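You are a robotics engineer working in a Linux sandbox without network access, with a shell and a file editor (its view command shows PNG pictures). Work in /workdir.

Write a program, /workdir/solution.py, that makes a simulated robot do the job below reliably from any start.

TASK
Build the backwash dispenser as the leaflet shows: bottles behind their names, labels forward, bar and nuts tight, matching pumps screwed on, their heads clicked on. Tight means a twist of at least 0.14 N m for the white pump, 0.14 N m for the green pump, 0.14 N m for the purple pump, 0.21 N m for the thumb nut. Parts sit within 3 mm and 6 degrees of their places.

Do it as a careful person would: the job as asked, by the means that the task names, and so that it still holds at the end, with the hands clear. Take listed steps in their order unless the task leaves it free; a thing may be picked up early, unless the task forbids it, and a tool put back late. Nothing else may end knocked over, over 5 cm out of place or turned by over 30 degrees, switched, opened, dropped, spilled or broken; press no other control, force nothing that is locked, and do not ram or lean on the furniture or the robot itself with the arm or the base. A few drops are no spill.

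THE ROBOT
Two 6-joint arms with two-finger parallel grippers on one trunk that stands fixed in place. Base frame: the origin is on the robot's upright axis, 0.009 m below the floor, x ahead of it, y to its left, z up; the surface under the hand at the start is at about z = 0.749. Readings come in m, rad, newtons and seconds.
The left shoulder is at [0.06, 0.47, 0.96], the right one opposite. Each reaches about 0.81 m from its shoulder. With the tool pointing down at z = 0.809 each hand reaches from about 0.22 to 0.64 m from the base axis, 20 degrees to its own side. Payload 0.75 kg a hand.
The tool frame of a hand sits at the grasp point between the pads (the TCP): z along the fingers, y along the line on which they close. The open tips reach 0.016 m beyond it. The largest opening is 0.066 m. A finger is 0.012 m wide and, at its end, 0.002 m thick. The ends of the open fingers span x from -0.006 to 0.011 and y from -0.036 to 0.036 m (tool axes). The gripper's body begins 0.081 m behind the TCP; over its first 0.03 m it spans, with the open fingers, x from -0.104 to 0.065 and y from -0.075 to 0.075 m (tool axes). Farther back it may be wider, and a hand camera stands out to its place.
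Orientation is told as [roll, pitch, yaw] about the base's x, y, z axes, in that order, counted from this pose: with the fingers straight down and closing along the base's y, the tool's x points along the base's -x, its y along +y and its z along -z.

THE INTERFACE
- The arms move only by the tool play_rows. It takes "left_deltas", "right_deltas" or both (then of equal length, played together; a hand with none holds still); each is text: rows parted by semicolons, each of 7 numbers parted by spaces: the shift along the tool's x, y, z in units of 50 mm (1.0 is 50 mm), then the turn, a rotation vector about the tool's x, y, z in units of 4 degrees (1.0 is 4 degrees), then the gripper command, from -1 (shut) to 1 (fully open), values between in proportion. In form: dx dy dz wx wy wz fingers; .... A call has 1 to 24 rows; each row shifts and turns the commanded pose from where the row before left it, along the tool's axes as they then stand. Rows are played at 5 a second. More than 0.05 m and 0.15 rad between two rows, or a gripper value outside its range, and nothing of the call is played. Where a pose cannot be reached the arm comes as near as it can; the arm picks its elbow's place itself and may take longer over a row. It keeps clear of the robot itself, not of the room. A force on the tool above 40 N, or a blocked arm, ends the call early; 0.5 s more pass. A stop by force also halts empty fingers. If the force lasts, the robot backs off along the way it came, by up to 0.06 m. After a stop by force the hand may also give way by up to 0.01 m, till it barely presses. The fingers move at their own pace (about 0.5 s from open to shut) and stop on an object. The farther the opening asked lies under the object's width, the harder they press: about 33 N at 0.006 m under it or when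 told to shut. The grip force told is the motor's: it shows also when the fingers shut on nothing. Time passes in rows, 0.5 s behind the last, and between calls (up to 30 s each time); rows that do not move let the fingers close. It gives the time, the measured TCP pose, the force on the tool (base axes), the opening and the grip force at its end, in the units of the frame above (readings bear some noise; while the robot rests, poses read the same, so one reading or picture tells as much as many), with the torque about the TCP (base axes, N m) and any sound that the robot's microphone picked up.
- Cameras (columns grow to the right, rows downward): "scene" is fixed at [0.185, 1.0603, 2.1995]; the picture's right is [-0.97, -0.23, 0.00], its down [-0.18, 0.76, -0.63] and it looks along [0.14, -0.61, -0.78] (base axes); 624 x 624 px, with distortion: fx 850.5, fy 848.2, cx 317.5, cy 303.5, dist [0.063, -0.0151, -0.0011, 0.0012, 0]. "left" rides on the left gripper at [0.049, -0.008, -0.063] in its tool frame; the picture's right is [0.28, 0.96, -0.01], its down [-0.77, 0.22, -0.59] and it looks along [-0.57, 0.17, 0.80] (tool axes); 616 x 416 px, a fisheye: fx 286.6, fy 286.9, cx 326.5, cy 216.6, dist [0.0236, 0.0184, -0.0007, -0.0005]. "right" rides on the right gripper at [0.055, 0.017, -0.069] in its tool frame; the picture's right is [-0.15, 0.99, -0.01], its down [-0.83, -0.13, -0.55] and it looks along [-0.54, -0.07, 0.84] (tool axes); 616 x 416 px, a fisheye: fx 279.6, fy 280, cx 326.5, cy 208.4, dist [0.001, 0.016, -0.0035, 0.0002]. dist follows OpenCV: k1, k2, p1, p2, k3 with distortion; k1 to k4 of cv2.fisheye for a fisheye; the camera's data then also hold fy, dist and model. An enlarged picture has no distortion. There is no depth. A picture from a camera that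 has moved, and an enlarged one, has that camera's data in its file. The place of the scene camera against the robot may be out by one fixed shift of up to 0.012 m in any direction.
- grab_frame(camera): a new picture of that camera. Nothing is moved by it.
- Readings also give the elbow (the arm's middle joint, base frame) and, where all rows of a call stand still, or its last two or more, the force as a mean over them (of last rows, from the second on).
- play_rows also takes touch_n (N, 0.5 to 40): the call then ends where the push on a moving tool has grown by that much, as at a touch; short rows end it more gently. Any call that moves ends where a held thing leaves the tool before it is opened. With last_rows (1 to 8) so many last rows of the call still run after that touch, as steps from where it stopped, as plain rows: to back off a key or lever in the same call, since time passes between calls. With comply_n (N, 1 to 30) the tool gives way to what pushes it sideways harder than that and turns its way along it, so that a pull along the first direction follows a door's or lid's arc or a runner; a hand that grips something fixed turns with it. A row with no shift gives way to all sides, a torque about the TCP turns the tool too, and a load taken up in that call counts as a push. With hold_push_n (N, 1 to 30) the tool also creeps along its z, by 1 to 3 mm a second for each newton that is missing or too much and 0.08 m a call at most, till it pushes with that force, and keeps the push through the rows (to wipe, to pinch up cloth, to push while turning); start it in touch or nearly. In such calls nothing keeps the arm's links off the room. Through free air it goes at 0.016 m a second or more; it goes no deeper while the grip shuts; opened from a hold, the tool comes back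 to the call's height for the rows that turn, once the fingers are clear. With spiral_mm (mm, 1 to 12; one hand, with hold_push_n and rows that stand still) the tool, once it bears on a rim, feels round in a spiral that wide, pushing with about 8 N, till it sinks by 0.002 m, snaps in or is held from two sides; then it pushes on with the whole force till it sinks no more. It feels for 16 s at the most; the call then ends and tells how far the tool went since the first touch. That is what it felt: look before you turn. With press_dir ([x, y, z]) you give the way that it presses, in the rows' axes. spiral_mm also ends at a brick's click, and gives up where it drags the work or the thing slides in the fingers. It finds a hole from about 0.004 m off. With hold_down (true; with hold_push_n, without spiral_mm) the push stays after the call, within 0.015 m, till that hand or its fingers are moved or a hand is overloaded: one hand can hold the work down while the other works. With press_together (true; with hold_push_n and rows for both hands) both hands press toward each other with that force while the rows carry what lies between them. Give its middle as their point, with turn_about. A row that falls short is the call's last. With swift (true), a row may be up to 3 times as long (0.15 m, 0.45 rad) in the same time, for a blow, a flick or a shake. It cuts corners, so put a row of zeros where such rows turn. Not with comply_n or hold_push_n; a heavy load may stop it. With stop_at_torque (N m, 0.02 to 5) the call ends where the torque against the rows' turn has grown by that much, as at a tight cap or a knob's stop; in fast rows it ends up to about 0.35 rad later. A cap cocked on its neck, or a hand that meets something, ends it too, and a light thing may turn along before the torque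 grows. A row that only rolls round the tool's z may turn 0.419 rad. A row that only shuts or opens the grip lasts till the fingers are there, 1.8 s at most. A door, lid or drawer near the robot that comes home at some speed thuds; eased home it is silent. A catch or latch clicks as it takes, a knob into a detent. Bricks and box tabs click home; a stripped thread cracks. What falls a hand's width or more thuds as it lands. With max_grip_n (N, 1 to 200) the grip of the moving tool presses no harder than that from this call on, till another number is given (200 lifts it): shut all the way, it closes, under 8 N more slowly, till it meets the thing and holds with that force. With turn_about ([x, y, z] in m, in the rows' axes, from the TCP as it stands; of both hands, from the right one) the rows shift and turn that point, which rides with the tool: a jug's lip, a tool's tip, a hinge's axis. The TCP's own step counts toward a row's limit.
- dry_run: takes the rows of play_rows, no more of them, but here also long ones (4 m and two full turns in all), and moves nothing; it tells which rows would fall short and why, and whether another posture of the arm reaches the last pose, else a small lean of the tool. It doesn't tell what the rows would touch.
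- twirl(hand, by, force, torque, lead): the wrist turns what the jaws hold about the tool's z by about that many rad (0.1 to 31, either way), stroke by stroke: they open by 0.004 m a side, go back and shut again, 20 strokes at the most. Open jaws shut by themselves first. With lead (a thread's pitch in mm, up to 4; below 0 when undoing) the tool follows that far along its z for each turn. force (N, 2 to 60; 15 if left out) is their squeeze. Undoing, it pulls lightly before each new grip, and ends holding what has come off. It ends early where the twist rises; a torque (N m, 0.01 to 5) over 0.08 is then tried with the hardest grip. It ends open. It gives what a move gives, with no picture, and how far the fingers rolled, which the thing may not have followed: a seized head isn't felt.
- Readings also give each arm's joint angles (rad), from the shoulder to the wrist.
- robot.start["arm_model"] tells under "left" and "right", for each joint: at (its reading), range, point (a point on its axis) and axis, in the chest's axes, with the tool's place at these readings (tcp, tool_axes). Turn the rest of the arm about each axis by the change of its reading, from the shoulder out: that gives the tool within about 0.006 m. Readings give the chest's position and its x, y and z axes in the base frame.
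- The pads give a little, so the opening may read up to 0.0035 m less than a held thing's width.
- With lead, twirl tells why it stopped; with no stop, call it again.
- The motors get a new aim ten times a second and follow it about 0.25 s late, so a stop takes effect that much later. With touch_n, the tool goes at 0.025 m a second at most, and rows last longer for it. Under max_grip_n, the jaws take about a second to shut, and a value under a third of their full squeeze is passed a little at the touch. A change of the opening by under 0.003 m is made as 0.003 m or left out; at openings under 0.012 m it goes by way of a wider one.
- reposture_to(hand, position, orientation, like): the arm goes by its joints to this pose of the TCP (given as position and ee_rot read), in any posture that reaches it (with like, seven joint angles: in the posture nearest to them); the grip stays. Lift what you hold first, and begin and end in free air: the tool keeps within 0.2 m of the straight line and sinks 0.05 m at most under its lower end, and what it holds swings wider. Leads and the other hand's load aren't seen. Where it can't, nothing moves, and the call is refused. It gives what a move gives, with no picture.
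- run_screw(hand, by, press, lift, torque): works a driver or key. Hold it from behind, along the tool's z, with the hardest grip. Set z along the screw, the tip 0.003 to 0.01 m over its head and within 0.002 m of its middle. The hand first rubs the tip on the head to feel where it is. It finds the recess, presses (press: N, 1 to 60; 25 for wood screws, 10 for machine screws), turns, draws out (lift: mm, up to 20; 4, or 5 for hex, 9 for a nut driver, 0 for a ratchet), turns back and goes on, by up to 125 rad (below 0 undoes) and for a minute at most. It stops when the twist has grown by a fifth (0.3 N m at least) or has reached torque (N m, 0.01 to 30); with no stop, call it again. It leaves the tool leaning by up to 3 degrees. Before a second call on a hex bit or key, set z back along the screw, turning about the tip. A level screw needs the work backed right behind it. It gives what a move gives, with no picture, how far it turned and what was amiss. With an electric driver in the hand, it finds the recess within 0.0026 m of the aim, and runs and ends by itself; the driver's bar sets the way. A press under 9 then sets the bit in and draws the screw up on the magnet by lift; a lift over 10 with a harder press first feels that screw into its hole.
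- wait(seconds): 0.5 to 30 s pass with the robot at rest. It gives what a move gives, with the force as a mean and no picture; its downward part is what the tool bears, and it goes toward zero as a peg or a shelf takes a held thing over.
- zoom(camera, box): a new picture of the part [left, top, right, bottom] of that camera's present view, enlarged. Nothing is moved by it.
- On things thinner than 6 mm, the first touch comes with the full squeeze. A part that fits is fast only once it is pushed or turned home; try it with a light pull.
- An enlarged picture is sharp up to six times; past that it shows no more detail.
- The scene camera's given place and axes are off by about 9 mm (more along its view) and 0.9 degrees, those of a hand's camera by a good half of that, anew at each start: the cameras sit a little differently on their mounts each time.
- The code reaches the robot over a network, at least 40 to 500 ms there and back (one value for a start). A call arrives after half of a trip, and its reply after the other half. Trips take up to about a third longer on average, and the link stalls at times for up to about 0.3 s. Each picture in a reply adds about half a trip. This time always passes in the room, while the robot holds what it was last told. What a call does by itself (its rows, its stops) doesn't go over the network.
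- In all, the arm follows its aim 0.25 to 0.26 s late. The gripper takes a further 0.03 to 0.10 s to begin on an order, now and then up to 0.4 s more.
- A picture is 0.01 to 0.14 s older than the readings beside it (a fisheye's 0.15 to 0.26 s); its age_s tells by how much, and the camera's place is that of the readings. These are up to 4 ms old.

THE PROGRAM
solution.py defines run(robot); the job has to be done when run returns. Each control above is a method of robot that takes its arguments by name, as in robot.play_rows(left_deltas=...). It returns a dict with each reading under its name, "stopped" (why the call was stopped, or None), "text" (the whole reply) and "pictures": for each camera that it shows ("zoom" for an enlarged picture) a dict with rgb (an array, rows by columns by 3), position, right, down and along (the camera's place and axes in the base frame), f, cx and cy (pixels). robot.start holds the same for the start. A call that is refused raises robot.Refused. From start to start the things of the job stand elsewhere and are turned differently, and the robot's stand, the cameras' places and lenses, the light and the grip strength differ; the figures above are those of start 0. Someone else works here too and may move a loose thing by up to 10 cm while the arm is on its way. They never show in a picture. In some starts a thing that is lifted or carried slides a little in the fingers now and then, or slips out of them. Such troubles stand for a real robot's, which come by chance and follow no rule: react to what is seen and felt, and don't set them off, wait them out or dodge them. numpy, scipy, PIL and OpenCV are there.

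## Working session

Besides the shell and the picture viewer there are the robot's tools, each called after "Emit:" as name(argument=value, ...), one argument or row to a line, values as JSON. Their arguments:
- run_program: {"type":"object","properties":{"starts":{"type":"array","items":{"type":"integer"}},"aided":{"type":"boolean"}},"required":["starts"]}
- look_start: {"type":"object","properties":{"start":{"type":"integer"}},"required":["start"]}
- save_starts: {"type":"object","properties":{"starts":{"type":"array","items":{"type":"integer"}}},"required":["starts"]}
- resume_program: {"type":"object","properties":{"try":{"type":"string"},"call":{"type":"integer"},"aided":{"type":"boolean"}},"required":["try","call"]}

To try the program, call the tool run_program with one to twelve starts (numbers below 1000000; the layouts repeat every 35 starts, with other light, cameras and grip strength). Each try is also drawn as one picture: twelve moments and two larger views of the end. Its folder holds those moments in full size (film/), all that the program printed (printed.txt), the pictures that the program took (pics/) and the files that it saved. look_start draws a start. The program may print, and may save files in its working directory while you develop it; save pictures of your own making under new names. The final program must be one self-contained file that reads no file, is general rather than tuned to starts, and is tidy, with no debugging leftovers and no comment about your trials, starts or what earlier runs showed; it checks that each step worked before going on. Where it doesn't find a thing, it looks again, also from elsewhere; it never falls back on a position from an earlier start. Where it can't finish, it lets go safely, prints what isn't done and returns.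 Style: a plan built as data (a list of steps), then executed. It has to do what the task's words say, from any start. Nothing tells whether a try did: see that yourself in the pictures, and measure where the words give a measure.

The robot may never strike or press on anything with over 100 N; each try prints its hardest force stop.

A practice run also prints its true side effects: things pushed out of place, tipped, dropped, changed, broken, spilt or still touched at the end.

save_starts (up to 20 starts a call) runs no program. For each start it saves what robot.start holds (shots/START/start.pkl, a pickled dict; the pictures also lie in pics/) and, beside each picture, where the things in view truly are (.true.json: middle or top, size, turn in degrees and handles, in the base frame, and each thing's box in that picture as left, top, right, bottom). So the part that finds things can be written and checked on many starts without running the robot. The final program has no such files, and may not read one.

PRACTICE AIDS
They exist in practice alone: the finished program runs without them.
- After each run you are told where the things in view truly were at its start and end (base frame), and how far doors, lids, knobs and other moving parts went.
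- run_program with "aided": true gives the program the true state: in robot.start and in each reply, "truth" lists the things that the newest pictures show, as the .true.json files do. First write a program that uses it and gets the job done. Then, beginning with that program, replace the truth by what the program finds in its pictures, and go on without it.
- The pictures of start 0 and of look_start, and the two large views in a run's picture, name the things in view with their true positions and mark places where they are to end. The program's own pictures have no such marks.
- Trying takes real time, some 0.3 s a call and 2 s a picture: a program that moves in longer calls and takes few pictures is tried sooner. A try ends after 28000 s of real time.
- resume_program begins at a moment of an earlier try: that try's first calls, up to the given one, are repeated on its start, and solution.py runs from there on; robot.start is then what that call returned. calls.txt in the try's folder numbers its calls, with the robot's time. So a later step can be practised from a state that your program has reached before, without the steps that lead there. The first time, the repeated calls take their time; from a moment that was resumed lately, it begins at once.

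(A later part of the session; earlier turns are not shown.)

View /workdir/v/a.jpg

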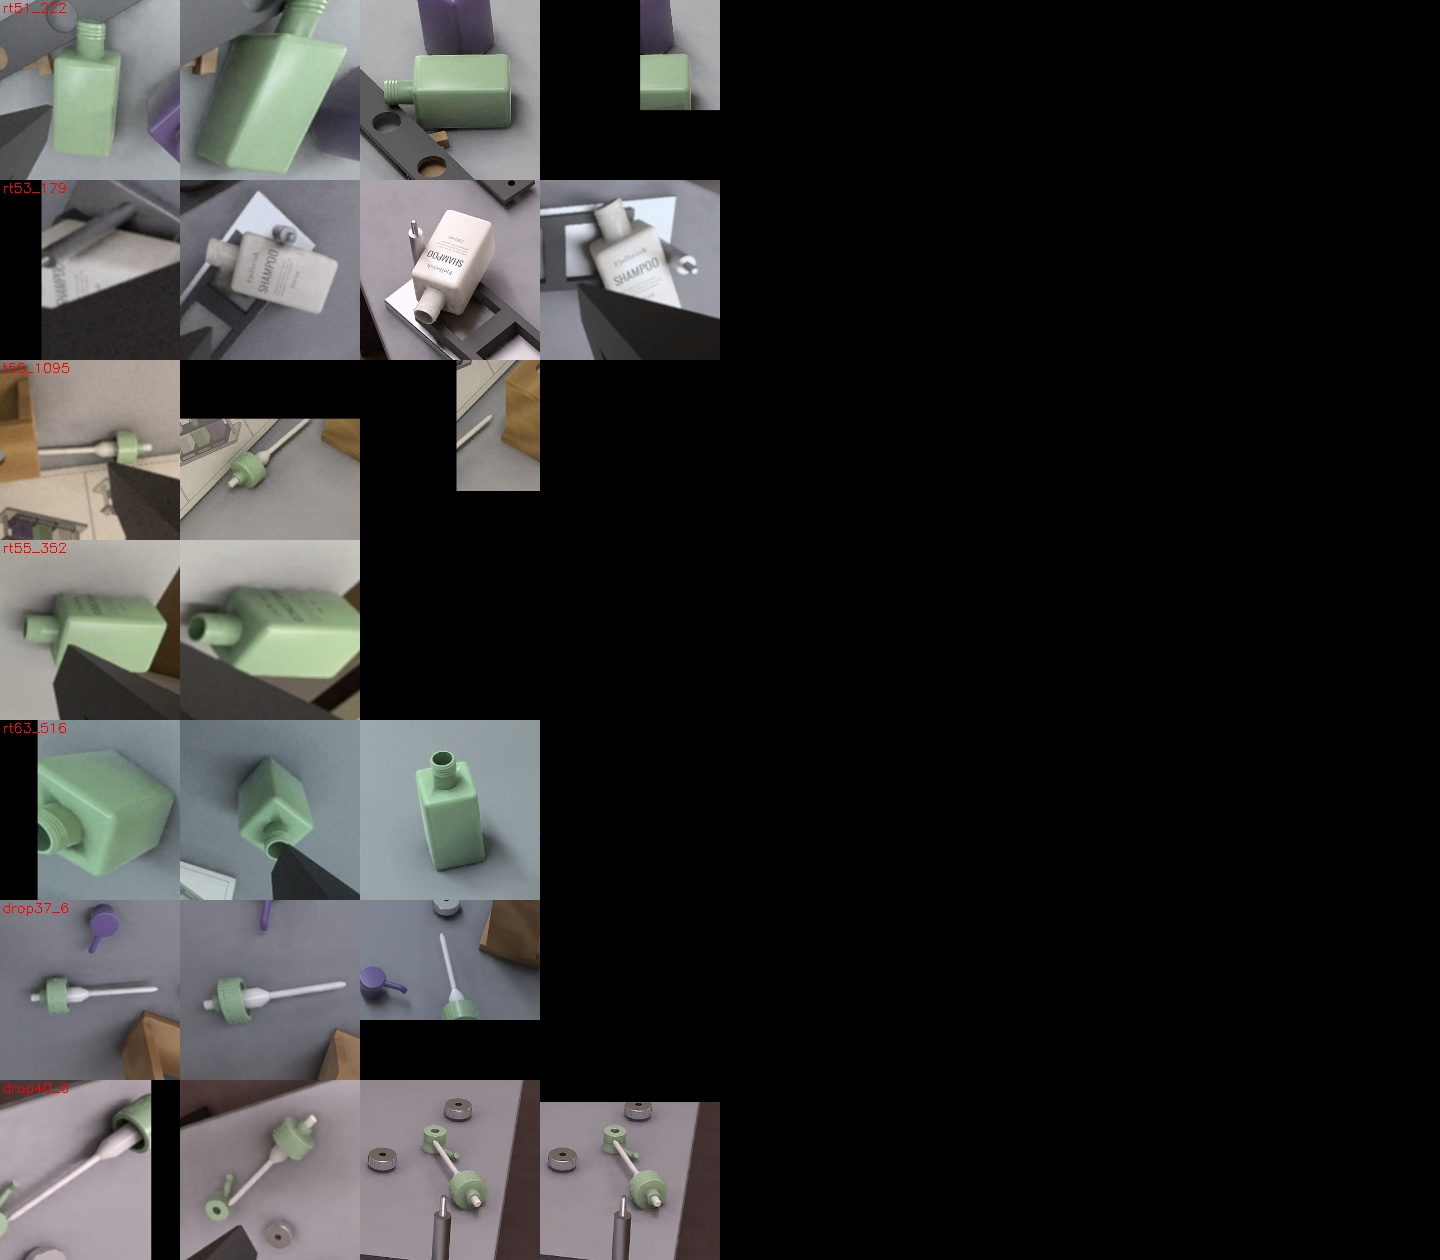

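```bash
cd /workdir && wc -l src/*.py dev/*.py && cat build.sh && cat src/f_bench.py
```

```text
   179 src/a_base.py
   388 src/b_arm.py
   141 src/c_calib.py
   215 src/d_model.py
   164 src/e_fit.py
   365 src/f_bench.py
   344 src/g_plan.py
   176 src/h_rig.py
   327 src/i_moves.py
   177 src/j_job.py
    77 dev/common.py
    26 dev/drop.py
    17 dev/e1.py
    11 dev/e2.py
    15 dev/e3.py
   166 dev/log.py
    16 dev/ring.py
    36 dev/slip.py
    27 dev/stir.py
    24 dev/survey.py
  2891 total
#!/bin/bash
# usage: build.sh [dev files...]
cd /workdir; cat src/[a-z]_*.py "$@" > solution.py; python3 -m py_compile solution.py && wc -l solution.py


# ---------------------------------------------------------------- what stands on the table

GREENNESS = {"white": 0.0, "green": 0.16, "purple": -0.22}
PAINTED_RING = {"bottle": (17, 86), "pump": (9, 11), "head": (7, 13)}  # radius and height of a ring inside it, mm
BORNE_OUT = 0.42  # the least share of a thing's edges that has to show


def greenness(points, views, things):
    """How much greener than grey the points look, or None where no view shows them."""
    values = [sample(view.log, view.project(points))[view.sees(points, things)] @ [-0.5, 1, -0.5] for view in views]
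    values = np.concatenate(values)
    return np.median(values) if len(values) else None


def colour_of(thing, views, others):
    if thing.kind not in PAINTED_RING:
        return None
    ring = Shape().circle(0, *PAINTED_RING[thing.kind], 12).points
    value = greenness(thing.outer(ring), views, others) or 0.0
    return min(GREENNESS, key=lambda colour: abs(GREENNESS[colour] - value))


TINTS = np.float32([[1 / 3, 1 / 3, 1 / 3], [-0.5, 1, -0.5], [1, 0, -1]]).T  # brighter, greener, redder
PAINTS = {"white": (0.35, 0.01, 0.075), "green": (-0.05, 0.19, 0.08), "purple": (-0.35, -0.26, -0.18)}  # than the table


class Stain:
    """For each cell of the room over the table, how surely the views show a paint there that no known thing explains."""

    CELL = 0.004
    CELLS = (170, 360, 44)

    def __init__(self, bench, views, colour):
        self.corner = np.array([0.15, -0.72, bench.height - self.CELL])
        self.cells = np.zeros(self.CELLS, np.float32)
        table = bench.places(0.02)
        for view in views:
            votes = self.votes(view, colour, table[view.sees(table, bench.things)], bench.things)
            votes /= sum(norm(other.eye - view.eye) < 0.001 for other in views) ** 0.3
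            for level in range(1, self.CELLS[2]):
                corner = self.corner + UP * level * self.CELL
                self.cells[..., level] += view.from_above(votes, corner, self.CELL, self.CELLS[:2])
        self.cells = np.clip(self.cells / 3, -1, 1)

    @staticmethod
    def votes(view, colour, table, things):
        def likeness(paint):
            return np.exp(-0.5 * np.sum(((tint - paint) / ([0.18, 0.02, 0.025] + 0.22 * np.abs(paint))) ** 2, -1))

        if len(table) < 20:
            return np.zeros(view.free.shape, np.float32)
        tint = (view.log - np.median(sample(view.log, view.project(table)), 0)) @ TINTS
        painted = likeness(PAINTS[colour])
        painted /= painted + likeness(np.zeros(3)) + 0.01
        covered, explained = np.zeros((2, *painted.shape), np.uint8)
        for thing in things:
            for hull in thing.shape.hulls:
                for mask in [covered] + [explained] * (thing.colour == colour or thing.kind in ("leaflet", "pump")):
                    view.fill(mask, thing.outer(hull), 1)
        return np.float32(view.free * (painted * (1 - explained) - (1 - painted) * (1.5 - 1.3 * covered)))

    def at(self, points):
        return ndimage.map_coordinates(self.cells, np.moveaxis(points - self.corner, -1, 0) / self.CELL, order=1, cval=-1)

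    def blots(self, radius, count):
        """The middles of the strongest blots of about that radius."""
        blurred = ndimage.gaussian_filter(np.maximum(self.cells, 0) ** 2, 0.6 * radius / self.CELL, mode="constant")
        peaks = np.argwhere((blurred == ndimage.maximum_filter(blurred, 9)) & (blurred > 0.03))
        return self.corner + self.CELL * peaks[np.argsort(-blurred[tuple(peaks.T)])[:count]]

    def poses(self, points, middle, count):
        """Poses, each unlike the others, that lay the points into the blot at middle."""
        chance, centre = np.random.default_rng(0), np.median(points, 0)
        poses, merits = np.array([frame(middle)] * 300), np.full(300, -np.inf)
        for scatter in np.geomspace(3, 0.04, 60):
            trials = poses.copy()
            trials[:, :3, :3] @= Rotation.from_rotvec(chance.normal(0, scatter, (300, 3))).as_matrix()
            trials[:, :3, 3] += chance.normal(0, 0.02 * min(scatter, 0.3), (300, 3))
            found = self.at(carried(trials, points - centre)).mean(1)
            poses[found > merits], merits = trials[found > merits], np.maximum(found, merits)
        poses = poses[np.argsort(-merits)] @ frame(-centre)
        return poses[np.sort(np.unique(np.round(5 * poses[:, :3, 2]), axis=0, return_index=True)[1])[:count]]


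LABEL = np.stack(np.meshgrid(np.arange(-16, 17), -26, np.arange(46, 76)), -1)[0] / 1000


def bottle_side(bottle, side):
    """Points where a label would be on that side of the bottle, counted from the front, and the side's normal."""
    turn = rot_z(side * np.pi / 2)
    return bottle.outer(LABEL.reshape(-1, 3) @ turn.T), -bottle.pose[:3, :3] @ turn[:, 1]


def lettering(bottle, views, others):
    """How much print shows on each side of a bottle. NaN for a side not seen."""
    amounts = np.full(4, np.nan)
    for side in range(4):
        points, normal = bottle_side(bottle, side)
        readings = []
        for view in views:
            way = view.eye - points.mean(0)
            detail = view.f * (way @ normal) / (way @ way)
            seen = view.sees(points, others) if detail > 250 and unit(way) @ normal > 0.15 else [False]
            if np.mean(seen) > 0.7:
                patch = sample(view.log, view.project(points)).mean(-1).reshape(LABEL.shape[:2])
                fine = np.abs(patch - cv2.GaussianBlur(patch, (0, 0), 2.5)).ravel()
                readings.append((detail, np.percentile(fine[seen], 65)))
        if readings:
            amounts[side] = np.median([amount for _, amount in sorted(readings)[-3:]])
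    return amounts


def face_label_forward(bottle, views, others):
    """Turn the bottle's frame so that its front is the labelled side. False if the views leave that open."""
    amounts = lettering(bottle, views, others)
    side = np.argmax(np.nan_to_num(amounts, nan=0.016))
    known = amounts[side] > 0.016 or np.isnan(amounts).sum() == 1
    if known:
        bottle.pose = bottle.pose @ frame(axes=rot_z(side * np.pi / 2))
    return known


def face_spout_forward(head, views, others):
    """Turn the head's frame to where the spout shows, between two edges, if that is clearly not at its front."""
    spout = Shape()
    for side in (-1, 1):
        spout.line([0, -14, 16.7], [0, -28, 16.7], 10, 2.9 * side)

    def clearness(pose):
        trial, total = Thing("spout", pose, head.size, spout), 0.0
        for view in views:
            points = trial.outer(spout.edges(trial.inner(view.eye)))
            seen, pixels = view.sees(points, others).reshape(2, -1).all(0), view.project(points)
            reach = 2 + int(0.0005 * view.f / norm(view.eye - head.place))
            clear = nearest_edges(view, pixels, unit(pixels - np.roll(pixels, 10, 0)), reach)[1].reshape(2, -1)
            paint = sample(view.log, view.project(np.vstack([head.outer([0, 0, 0.018]), points.reshape(2, -1, 3).mean(0)])))
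            total += np.sum(seen * clear.min(0) / (1 + norm(paint[1:] - paint[0]) ** 2))
        return total

    views = [view for view in views if view.sees(head.outer(head.shape.points)).any()]
    best = max((head.pose @ frame(axes=rot_z(yaw)) for yaw in np.arange(0, 2 * np.pi, 0.06)), key=clearness)
    if clearness(best) > 1.2 * clearness(head.pose) + 1:
        head.pose = best


def name_plates(base, side):
    """Points on the three name plates, were they on that side (-1: front, 1: back) of the base."""
    return np.array([base.outer(np.array([[slot * PITCH + x, side * 36.1, z] for x in range(-28, 29, 4)
                                          for z in (18, 22, 26)]) / 1000) for slot in (-1, 0, 1)])


def colours_of_names(base, side, views, things):
    """The colours of the name plates on that side of the base, along its x. None if none show there."""
    values = [greenness(plate, views, things) for plate in name_plates(base, side)]
    if None in values or np.diff(np.sort(values)).min() < 0.06:
        return None
    return [sorted(GREENNESS, key=GREENNESS.get)[rank] for rank in np.argsort(np.argsort(values))]


class Bench:
    """The table and all that is known to stand on it."""

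    def __init__(self):
        self.height, self.size = 0.74, 1.0
        self.edges = np.zeros((0, 3))  # a place (x, y, 1) times a row is its distance in from an edge of the table
        robot = Shape().box([-600, -130, 812], [600, 360, 842]).rod(-470, 70, 842, 1000).rod(470, 70, 842, 1000)
        self.fixtures = {"robot": Thing("robot", frame([0.06, 0, 0], rot_z(np.pi / 2)), shape=robot)}
        self.parts = [Thing(kind) for kind in ("base", "bar", "stud", "stud", "nut", "nut")]
        self.parts += [Thing(kind, colour=colour) for kind in PAINTED_RING for colour in GREENNESS]
        self.base = self.one("base")
        for part in self.parts[1:]:
            host = {"pump": "bottle", "head": "pump"}.get(part.kind)
            part.host = self.one(host, part.colour) if host else self.base
        for stud, nut, along in zip(self.all("stud"), self.all("nut"), (-POST, POST)):
            stud.along, stud.mounted, nut.host = along, True, stud
        self.missing = [part for part in self.parts if not part.mounted]

    @property
    def things(self):
        unplaced = self.missing + (self.riders(self.base) if self.base in self.missing else [])
        return [*self.fixtures.values(), *(part for part in self.parts if part not in unplaced)]

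    @property
    def is_known(self):
        return all(part.pose is not None for part in self.parts)

    def all(self, kind):
        return [part for part in self.parts if part.kind == kind]

    def one(self, kind, colour=None):
        return next(part for part in self.all(kind) if part.colour == colour)

    def but(self, *things):
        return [thing for thing in self.things if thing not in things]

    def riders(self, thing):
        """All that is mounted on the thing, or on what is mounted on it."""
        direct = [part for part in self.parts if part.mounted and part.host is thing]
        return direct + [rider for part in direct for rider in self.riders(part)]

    def move(self, thing, pose):
        for rider in self.riders(thing):
            rider.pose = pose @ inverse(thing.pose) @ rider.pose
        thing.pose = pose

    def refit(self, thing, views, spread, guesses=(), least=BORNE_OUT):
        """Fit the thing to the views, from its pose or from the guesses. False, and no change, if they don't show it."""
        trials = [Thing(thing.kind, pose, thing.size) for pose in guesses or [thing.pose]]
        supports = [fit(trial, views, spread, self.but(thing)) for trial in trials]
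        seen = max(supports) > least
        if seen:
            self.move(thing, trials[np.argmax(supports)].pose)
        return seen

    def in_from_edge(self, points):
        return np.min(points[..., :2] @ self.edges[:, :2].T + self.edges[:, 2], -1, initial=1.0)

    def places(self, spacing):
        """A grid of places on the table."""
        grid = np.stack(np.meshgrid(np.arange(0.27, 0.63, spacing), np.arange(-0.55, 0.56, spacing), self.height), -1)
        return grid[self.in_from_edge(grid) > 0.01]

    def has_room_for(self, thing):
        core = thing.outer([[0, 0, 0.01]])
        return self.in_from_edge(core)[0] > -0.02 and all(other.distance(core)[0] > 0.006 for other in self.things)

    def search(self, overhead, kind, stance):
        """What may be things of a kind that rest in that stance, clear of the known things, and how well each shows."""
        spread = leeway(0.003, 0.003, 0.04) if tilt_of(stance) < 0.1 else leeway(0.003, 0.001, 0.08, 0.02)
        if self.base.pose is None:
            spread = leeway(0.008, 0.008, 0.04, size=0.05)
        poses = overhead.candidates(kind, shifted(stance, UP * self.height), self.size)
        trials = filter(self.has_room_for, (Thing(kind, pose, self.size) for pose in poses))
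        for thing in itertools.islice(trials, 3 if kind in ("base", "bar") else 20):
            if fit(thing, overhead.views, spread, self.things) > 0.5 * BORNE_OUT:
                if kind == "head":
                    face_spout_forward(thing, overhead.views, self.things)
                support = fit(thing, overhead.views, 0.3 * spread, self.things)
                thing.colour = colour_of(thing, overhead.views, self.things)
                yield support, thing

    def search_by_paint(self, part, views):
        """What may be that part, however it lies, and how well each shows. The best fits so far are varied again and again."""
        stain, chance = Stain(self, views, part.colour), np.random.default_rng(0)
        points = part.shape.edges(np.array([10.0, 0, 0])) * part.size
        centre = np.median(points, 0)
        points -= 0.002 * unit(points - centre)
        radius = np.median(norm(points - centre))
        for blot in stain.blots(radius, 4):
            near, found = [view for view in views if view.sees(blot + 0.02 * STAR).any()], []
            poses = list(stain.poses(points, blot, 12))
            while len(found) < 48 and (poses or found[0][0] > 0.35):
                if not poses:
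                    turn = rot([np.pi * (chance.random() < 0.3), 0, 0]) @ rot_z(chance.normal(0, 0.8)) @ rot(chance.normal(0, 0.15, 3))
                    poses.append(found[chance.integers(3)][2].pose @ frame(centre + chance.normal(0, 0.15 * radius, 3), turn) @ frame(-centre))
                thing = Thing(part.kind, poses.pop(), part.size, colour=part.colour)
                fit(thing, near, leeway(0.004, 0.004, 0.12, 0.12), self.things)
                support = fit(thing, near, leeway(0.0015, 0.0015, 0.04, 0.04), self.things)
                paint = stain.at(apply(thing.pose, points)).mean()
                sunk = max(self.height - 0.004 - thing.bottom, 0)
                found.append((support + 0.2 * paint - 15 * sunk, support, thing, paint, len(found)))
                found.sort(key=lambda entry: -entry[0])
            yield found

    def stances(self, kind):
        """How the missing things of a kind may rest. Once all have been seen, one may have fallen since."""
        if any(part.kind == kind for part in self.missing):
            yield frame(UP * KINDS[kind].waits_at * self.size / 1000)
            yield from (resting(kind, self.size, *fall) for fall in KINDS[kind].falls if self.is_known)

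    def find_missing(self, overhead, strictness):
        """The base comes first. Where several kinds of thing would fit in one place, the best seen wins."""
        for kinds in (["base"], KINDS):
            sightings = [sighting for kind in kinds for stance in self.stances(kind)
                         for sighting in self.search(overhead, kind, stance)]
            for support, found in sorted(sightings, key=lambda sighting: -sighting[0]):
                wanted = [part for part in self.missing if (part.kind, part.colour) == (found.kind, found.colour)]
                if wanted and support > strictness * KINDS[found.kind].shows and self.has_room_for(found):
                    self.enter(wanted[0], found)
            if self.base in self.missing:
                return

    def confirm(self, views, strictness):
        """See which loose parts are still about where they were last seen. A laxer look is for missing ones only."""
        for part in self.parts if strictness == 1 else list(self.missing):
            if part.pose is not None and not part.mounted and not part.is_over_seat:
                least = strictness * KINDS[part.kind].shows if part in self.missing else BORNE_OUT
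                spread = leeway(0.008, 0.001, 0.05) if part is self.base else leeway(0.002, 0.001, 0.02)
                self.missing = [other for other in self.missing if other is not part]
                if not self.refit(part, views, spread, least=least):
                    self.lose(part)

    def lose(self, *parts):
        """Note that these parts have to be looked for. One that is fast on the base is wherever the base is."""
        for part in (self.base if part.engaged else part for part in parts):
            if part not in self.missing:
                part.mounted = False
                self.missing.append(part)

    def enter(self, part, found):
        """Note where a part was found. The first sight of some parts also tells of what they stand on."""
        first_sight = part.pose is None
        if first_sight:
            part.pose, part.size = found.pose, found.size
        if first_sight and part is self.base:
            self.height, self.size = part.place[2], part.size
            for stud in self.all("stud"):
                stud.pose, stud.size = stud.seat, part.size
        if first_sight and part.kind == "bar":
            self.fixtures["rest"] = Thing("rest", part.at(0, 0, -12), self.size, Shape().rod(0, 58, 0, 10))
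        if "stand" not in self.fixtures and all(pump.pose is not None for pump in self.all("pump")):
            feet = np.array([pump.at(0, 0, -100)[:3, 3] for pump in self.all("pump")])
            shape = Shape().box([-95, -22, 0], [95, 22, 99]).box([-95, -30, 0], [95, 30, 8])
            self.fixtures["stand"] = Thing("stand", frame(feet.mean(0), rot_z(bearing(feet[0] - feet[1]))), self.size, shape)
        if part is self.base and part.pose[:, 0] @ found.pose[:, 0] < 0:
            found.pose = found.pose @ frame(axes=rot_z(np.pi))
        self.move(part, found.pose)
        self.missing.remove(part)
        part.label_found = False

    def find_leaflet(self, points):
        """The leaflet bears most of the feature points: it is the slab that they span."""
        points = points[(points[:, 2] > self.height + 0.02) & (norm(points[:, :2]) < 1.2)]
        near = np.ones(len(points), bool)
        for limit in (0.1, 0.03, 0.01, 0.005):
            middle = np.median(points[near], 0)
            axes = np.linalg.svd(unit(points[near] - middle), full_matrices=False)[2]
            near = np.abs((points - middle) @ axes[2]) < limit
        normal = axes[2] * -np.sign(axes[2, 0])
        across = unit(np.cross(UP, normal))
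        pose = frame(middle, np.c_[across, np.cross(normal, across), normal])
        low, high = np.percentile(apply(inverse(pose), points[near]) * 1000, [0.5, 99.5], axis=0)
        blank = max(25, 420 - (high - low)[0])
        self.fixtures["leaflet"] = Thing("leaflet", pose, shape=Shape().box(low - [blank, 200, 120], high + [blank, 25, 0]))

    def find_edges(self, overhead):
        """The near edge and the sides of the table: the clearest long lines that have all things behind them."""
        edges = overhead.edges(self.height) * (overhead.places[..., 0] > 0.2)  # not the robot's own plate
        feet = np.array([thing.place for thing in self.parts])

        def clearest(angles, span):
            lines = [(angle, offset) for angle in angles
                     for offset in np.min(feet @ heading(angle)) - np.arange(0.02, 0.45, 0.002)]
            middle = np.array([0.45, 0.0, 0.0])
            places = np.array([middle + (offset - middle @ heading(angle)) * heading(angle)
                               + np.linspace(-span, span, 100)[:, None] * heading(angle + np.pi / 2) for angle, offset in lines])
            cells = (places[..., :2] - Overhead.CORNER)[..., ::-1] / Overhead.CELL
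            along = np.float32(np.pad((edges * -np.exp(-2j * np.mean(angles))).real, ((0, 1), (1, 1))))
            angle, offset = lines[np.argmax(sample(along, cells + [1, 0]).mean(1))]
            self.edges = np.vstack([self.edges, [np.cos(angle), np.sin(angle), -offset]])
            return angle

        inward = clearest(np.arange(-0.25, 0.25, 0.004), 0.5)
        for side in (-1, 1):
            clearest(inward + side * np.pi / 2 + np.array([-0.01, 0, 0.01]), 0.2)

    def lean(self):
        """The turn about the table's middle that makes it level, going by the feet of the things on it."""
        feet = np.array([thing.at(0, 0, -KINDS[thing.kind].waits_at)[:3, 3] for thing in self.parts
                         if thing.kind in ("base", "bottle", "pump", "head", "nut")])
        middle = feet.mean(0)
        slope = np.linalg.lstsq((feet - middle)[:, :2], (feet - middle)[:, 2], rcond=None)[0]
        return frame(middle, rot([-slope[1], slope[0], 0])) @ frame(-middle), middle[2]
```

```bash
cd /workdir && ./build.sh dev/log.py && cat src/h_rig.py src/j_job.py
```

```text
2642 solution.py


# ---------------------------------------------------------------- moving about and looking

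# ahead, to the arm's own side, lean
SURVEY_STOPS = [(0.30, 0.45, -0.15), (0.52, 0.44, 0.1), (0.47, 0.18, 0.1), (0.31, 0.12, -0.15)]
# shift of the hand to its own side, its yaw, how far to the sides the scene camera looks
SURVEY_VARIANTS = [(0.0, 0.0, 0.33), (-0.1, -0.6, 0.38), (0.06, 0.6, 0.43)]


class Rig:
    """The robot and what it knows of the table."""

    def __init__(self, robot):
        self.arms = [Arm(robot, hand) for hand in HANDS]
        self.scene = Camera(robot, "scene", bystanders=self.arms)
        self.bench = Bench()
        self.views = []  # of the last survey, for as long as nothing has been put elsewhere
        self.variants = itertools.cycle(SURVEY_VARIANTS)
        self.chance = np.random.default_rng(0)

    def nearest_arm(self, point):
        return min(self.arms, key=lambda arm: arm.distance(point))

    def route(self, arm, goal):
        """The postures on the lowest way to goal that leaves room round the hand and its load."""
        balls, things = hand_balls(arm.width), self.bench.but(arm.held)
        if arm.held:
            load = apply(arm.hold, arm.held.shape.edges(np.ones(3))[::3] * arm.held.size)
            balls = np.vstack([balls, np.insert(load, 3, 0.0, 1)])

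        def shortfall(postures):
            poses = np.array([arm.pose_at(q) for a, b in zip([arm.q] + postures, postures)
                              for q in np.linspace(a, b, int(norm((b - a) * [25, 25, 20, 10, 10, 6])) + 2)])
            room, places = clearance(poses, balls, things, self.bench.height), poses[:, :3, 3]
            near_ends = np.minimum(*(room[end] + 0.2 * norm(places - places[end]) for end in (0, -1)))
            return np.max(np.minimum(0.03, near_ends - 0.003) - room)

        routes = [[goal]]
        for stretch, height in itertools.product((0.58, 0.47), self.bench.height + np.arange(0.1, 0.36, 0.04)):
            routes.append([arm.drawn_in(shifted(pose, UP * max(height - pose[2, 3], 0)), stretch)
                           for pose in (arm.pose, goal)] + [goal])
        least, best = np.inf, None
        for poses in routes:
            postures = [arm.solve(pose) for pose in poses]
            if all(posture is not None for posture in postures) and (lack := shortfall(postures)) < least - 0.002:
                least, best = lack, postures
            if least <= 0:
                break
        if best is None:
            raise Setback("the place is out of reach")
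        return best

    def go(self, arm, goal):
        for _ in range(3):
            if all(arm.swing([posture]) for posture in self.route(arm, goal) if norm(posture - arm.q) > 0.02):
                return
        raise Setback("the arm was stopped on its way")

    def park(self, arm):
        if norm(gap(arm.pose, arm.rest)[:3]) > 0.03:
            self.go(arm, arm.rest)

    def travel(self, arm, goal):
        """Put the other arm away, then take this one to goal."""
        self.park(self.arms[arm is self.arms[0]])
        self.go(arm, goal)

    def approach(self, arm, goal):
        """Travel to a goal close over something. A long move can end a centimetre off, so it ends higher up."""
        self.travel(arm, arm.drawn_in(shifted(goal, UP * 0.02), 0.585))
        arm.glide(arm.drawn_in(goal, 0.59))

    def survey(self):
        """Look over the whole table, from other places each time, until all parts are found."""
        bench = self.bench
        for strictness, (shift, yaw, sweep) in zip((1.0, 0.95, 0.9, 0.8), self.variants):
            self.views = []
            for arm in self.arms:
                side = SIDE[arm.hand]
                for ahead, aside, lean in SURVEY_STOPS:
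                    self.travel(arm, arm.drawn_in(tool_pose([ahead, side * (aside + shift), 1.03], side * yaw, lean)))
                    if arm.fingers < 1:
                        arm.set_opening(FULL_OPENING)
                    self.views.append(arm.camera.wide())
            self.park(self.arms[-1])
            self.views += [self.scene.look([x, y, bench.height + 0.04] + STAR * [0.17, 0.2, 0.05])
                           for x in (0.34, 0.56) for y in (-sweep, 0, sweep)]
            if bench.base.pose is not None:
                bench.confirm(self.views, strictness)
            overhead = Overhead(self.views)
            bench.find_missing(overhead, strictness)
            if not bench.missing:
                return overhead
        raise Failed(f"the {bench.missing[0]} is nowhere to be seen")

    def level(self, views):
        """Tip the frame that the calibration gave until the table is level in it."""
        turn, self.bench.height = self.bench.lean()
        for arm in self.arms:
            origin = frame(arm.chain.points[0])
            arm.errors[12:] = gap(origin, turn @ arm.foot() @ origin)[:5]
        self.scene.errors = gap(self.scene.told, turn @ self.scene.pose)
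        for thing in self.bench.things:
            thing.pose = turn @ thing.pose if thing.kind == "leaflet" else frame(apply(turn, thing.place), thing.pose[:3, :3])
        for view in views:
            view.place()

    def face_view(self, points, normal):
        """A view of points on an upright face, from the best place that a hand can get to. None if there is none."""
        count, middle, options = 6000, points.mean(0), []
        for arm in self.arms:
            poses = self.chance.choice(ATTITUDES.reshape(-1, 4, 4), count)
            in_picture = unit(self.chance.uniform([-0.25, -0.5, 1], [0.25, -0.25, 1], (count, 3)))
            sight = np.einsum("nij,nj->ni", poses[:, :3, :3], in_picture @ arm.mount[:3, :3].T)
            distance = self.chance.uniform(0.2, 0.35, count)
            poses[:, :3, 3] = middle - sight * distance[:, None] - poses[:, :3, :3] @ arm.mount[:3, 3]
            merit = np.minimum(-sight @ normal, 0.6) - 0.05 * arm.strain(poses) - distance
            usable = np.isfinite(merit) & (-sight @ normal > 0.16) & (poses[:, 0, 3] > 0.2)
            poses, merit = poses[usable], merit[usable]
            free = clearance(poses, hand_balls(arm.width), self.bench.things, self.bench.height) > 0.035
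            options += zip(merit[free], itertools.repeat(arm), poses[free])
        for _, arm, pose in sorted(options, key=lambda option: -option[0])[:300]:
            if arm.camera.preview(pose).sees(points, self.bench.things).mean() > 0.9 and arm.solve(pose) is not None:
                self.travel(arm, pose)
                return arm.camera.look(middle + 1.3 * (points - middle))
        return None

    def lookout(self, arm, pose, thing):
        """A pose to one side of the given one from which much of the thing shows, past the hand's load."""
        back, others = unit(pose[:3, 0] * [1, 1, 0]), self.bench.but(arm.held)

        def merit(option):
            view = arm.camera.preview(option)
            shift = option[:3, 3] - pose[:3, 3]
            shown = view.sees(thing.outer(thing.shape.edges(view.eye)), others).mean()
            return 0.4 * np.log(shown + 0.02) + 5 * min(abs(np.cross(back, shift)[2]), 0.035) - 2 * norm(shift)

        return max((arm.drawn_in(shifted(pose, behind * back + aside * side * np.cross(UP, back)))
                    for behind in (0, 0.03, 0.07, 0.11) for aside in (0.04, 0.08, 0.12) for side in (-1, 1)), key=merit)

    def spot(self, arm, thing, spread):
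        """Look at the thing from where the hand is, and fit it. False if it isn't there."""
        views = [arm.camera.look_at(thing, 0.02 if thing.kind == "head" else 0.004 + 2.5 * spread[0, 0])]
        if thing.kind == "head" and self.bench.refit(thing, views, spread):
            face_spout_forward(thing, views, self.bench.but(thing))
            spread = spread * [0.3, 0.3, 0.3, 1, 1, 1, 1]
        return self.bench.refit(thing, views, spread)

    def spot_base(self, arm):
        """See where the base has got to, after it was pulled or twisted."""
        bench = self.bench
        views = [arm.camera.wide(), self.scene.look_at(bench.base, 0.05)]
        guesses = [bench.base.at(x, y, 0) for x in (-20, 0, 20) for y in (-15, 0, 15)]
        return bench.refit(bench.base, views, leeway(0.007, 0.001, 0.05), guesses) \
            and bench.refit(bench.base, views, leeway(0.002, 0.0003, 0.012))

    def see_hold(self, arm):
        """See how the held thing lies in the fingers. False if it can't be made out."""
        thing = arm.held
        thing.pose = arm.pose @ arm.hold
        view = arm.camera.look_at(thing, 0.008)
        view.carried = []
        axes, pads = arm.pose[:3, :3], apply(arm.pose, [PAD, 0, TIP / 2])
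        spread = np.zeros((7, 7))
        spread[:3, :3], spread[3:6, 3:6] = axes * [0.0015, 0.0005, 0.0015], axes * [0.008, 0.03, 0.03]
        spread[:3, 3:6] = -skew(thing.place - pads) @ spread[3:6, 3:6]
        pivoted = [frame(pads, rot(angle * axes[:, 1])) @ frame(-pads) @ thing.pose for angle in np.arange(-4, 5) / 10]
        seen = any(self.bench.refit(thing, [view], share * spread, guesses)
                   for share, guesses in ((1, ()), (3, ()), (6, ()), (2, pivoted)))
        arm.hold = inverse(arm.pose) @ thing.pose
        return seen

    def check_hold(self, arm):
        if not self.see_hold(arm):
            raise Setback(f"the {arm.held} doesn't lie in the fingers as it should")


# ---------------------------------------------------------------- the steps

def find_parts(rig):
    points, views = calibrate(rig.arms, rig.scene)
    rig.bench.find_leaflet(points)
    overhead = rig.survey()
    rig.level(views + rig.views)
    rig.bench.find_edges(overhead)
    rig.views = views + rig.views


def read_label(rig, bottle):
    """Find the bottle's labelled side, going round to look at sides that haven't shown yet."""
    if not rig.views:
        rig.survey()
    others = rig.bench.but(bottle)
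    for side in range(5):
        bottle.label_found = face_label_forward(bottle, rig.views, others)
        if bottle.label_found:
            return
        if side < 4 and np.isnan(lettering(bottle, rig.views, others)[side]):
            rig.views += filter(None, [rig.face_view(*bottle_side(bottle, side))])
    raise Setback(f"the label of the {bottle} doesn't show", bottle)


def read_labels(rig):
    for bottle in rig.bench.all("bottle"):
        if not bottle.label_found and not bottle.is_over_seat:
            read_label(rig, bottle)


def bring_base(rig):
    for _ in range(14):
        pulls, in_the_way, ghosts = plan_pulls(rig, rig.chance)
        for thing in sorted(in_the_way, key=lambda thing: rig.nearest_arm(thing.place).distance(thing.place)):
            leg = staging_leg(rig, thing, ghosts[-1].at(0, 0, 12 if thing.kind == "bottle" else 110), ghosts)
            if not leg.arm:
                raise Failed(f"there is no room for the {thing}")
            carry(rig, thing, leg)
        if not pulls:
            return
        tow(rig, pulls[0])
    raise Failed("the base won't come within reach")


def read_names(rig):
    """Find the side of the base that bears the names, and with them each bottle's pocket."""
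    bench, base = rig.bench, rig.bench.base
    for side in sorted((-1, 1), key=lambda side: side * base.pose[0, 1]):
        view = rig.face_view(name_plates(base, side).reshape(-1, 3), side * base.pose[:3, 1])
        colours = view and colours_of_names(base, side, [view], bench.things)
        if colours:
            break
    else:
        raise Setback("the names don't show", base)
    if side > 0:
        base.pose = base.pose @ frame(axes=rot_z(np.pi))
        for stud in bench.all("stud"):
            stud.along = -stud.along
    for slot, colour in zip((side, 0, -side), colours):
        bench.one("bottle", colour).along = slot * PITCH


def stand_bottle(rig, colour):
    carry_in(rig, rig.bench.one("bottle", colour))


def lay_bar(rig):
    carry_in(rig, rig.bench.one("bar"))


def fit_nut(rig, number):
    nut = rig.bench.all("nut")[number]
    carry_in(rig, nut)
    screw_down(rig, nut, 0.21)


def fit_pump(rig, colour):
    pump = rig.bench.one("pump", colour)
    carry_in(rig, pump)
    screw_down(rig, pump, 0.14)


def fit_head(rig, colour):
    head = rig.bench.one("head", colour)
    head.host.pose = frame(head.host.place, rig.bench.base.pose[:3, :3])
    carry_in(rig, head)
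    press_home(rig, head)
    aim_spout(rig, head)


def find_at_seat(rig, thing):
    """Look whether a lost thing sits in or on its seat."""
    arm, descent = rig.nearest_arm(thing.place), descent_of(thing)
    top = thing.seat[:3, 3] + UP * (descent.mouth + GRIPS[thing.kind].height * thing.size / 1000)
    arm.set_opening(FULL_OPENING)
    rig.travel(arm, arm.drawn_in(plumb_grip(arm, top + UP * 0.045, 0)))
    views, found = [arm.camera.look_at(Thing(thing.kind, thing.seat, thing.size), 0.03)], []
    for height in np.arange(0, descent.mouth + 0.005, 0.005):
        trial = Thing(thing.kind, frame(thing.seat[:3, 3] + UP * height, upright(thing.pose)[:3, :3]), thing.size)
        found.append((fit(trial, views, leeway(0.003, 0.002, 0.05, 0.05), rig.bench.things), trial))
    support, trial = max(found, key=lambda entry: entry[0])
    if support > 1.2 * BORNE_OUT:
        rig.bench.enter(thing, trial)
        thing.mounted = is_seated(rig, arm, thing, descent.loose + 0.003)


def recover(rig):
    """Empty the hands, find what is lost, and stand up what has fallen."""
    bench = rig.bench
    for arm in rig.arms:
        if arm.held:
            set_down(rig, arm, arm.held.taken_from)
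        elif arm.fingers == -1:
            let_go(arm)
    if not bench.is_known:
        return
    for thing in [thing for thing in bench.missing if thing.is_over_seat]:
        find_at_seat(rig, thing)
    if bench.missing:
        rig.survey()
    for thing in bench.parts:
        if thing.has_fallen:
            stand_up(rig, thing)
    read_labels(rig)


Step = namedtuple("Step", "text action arguments", defaults=[()])
PLAN = [
    Step("find the parts", find_parts),
    Step("find the bottles' labels", read_labels),
    Step("bring the base within reach", bring_base),
    Step("read the names on the base", read_names),
    *(Step(f"stand the {colour} bottle behind its name", stand_bottle, (colour,)) for colour in GREENNESS),
    Step("lay the locking bar on", lay_bar),
    *(Step(f"screw thumb nut {number + 1} tight", fit_nut, (number,)) for number in range(2)),
    *(Step(f"screw the {colour} pump tight", fit_pump, (colour,)) for colour in GREENNESS),
    *(Step(f"click the {colour} head on", fit_head, (colour,)) for colour in GREENNESS),
]


def carry_out(rig, step):
    """Do the step. After a setback, put things in order and try again."""
    for attempt in range(8):
        try:
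            if attempt:
                recover(rig)
            return step.action(rig, *step.arguments)
        except Setback as setback:
            print(f"While trying to {step.text}: {setback}.")
            rig.bench.lose(*setback.lost)
    raise Failed("too many tries went wrong")


def withdraw(rig, arm):
    """Put down what the hand holds, and take it out of the way."""
    if arm.held:
        with contextlib.suppress(Failed):
            set_down(rig, arm, arm.held.taken_from)
    with contextlib.suppress(Failed):
        if arm.fingers == -1:
            let_go(arm)
        rig.park(arm)


def run(robot):
    rig = Rig(robot)
    for number, step in enumerate(PLAN):
        try:
            carry_out(rig, step)
        except (Failed, robot.Refused) as trouble:
            print(f"Stopped: {trouble}. Not done: " + "; ".join(step.text for step in PLAN[number:]))
            break
    for arm in sorted(rig.arms, key=lambda arm: arm.fingers):
        withdraw(rig, arm)
```

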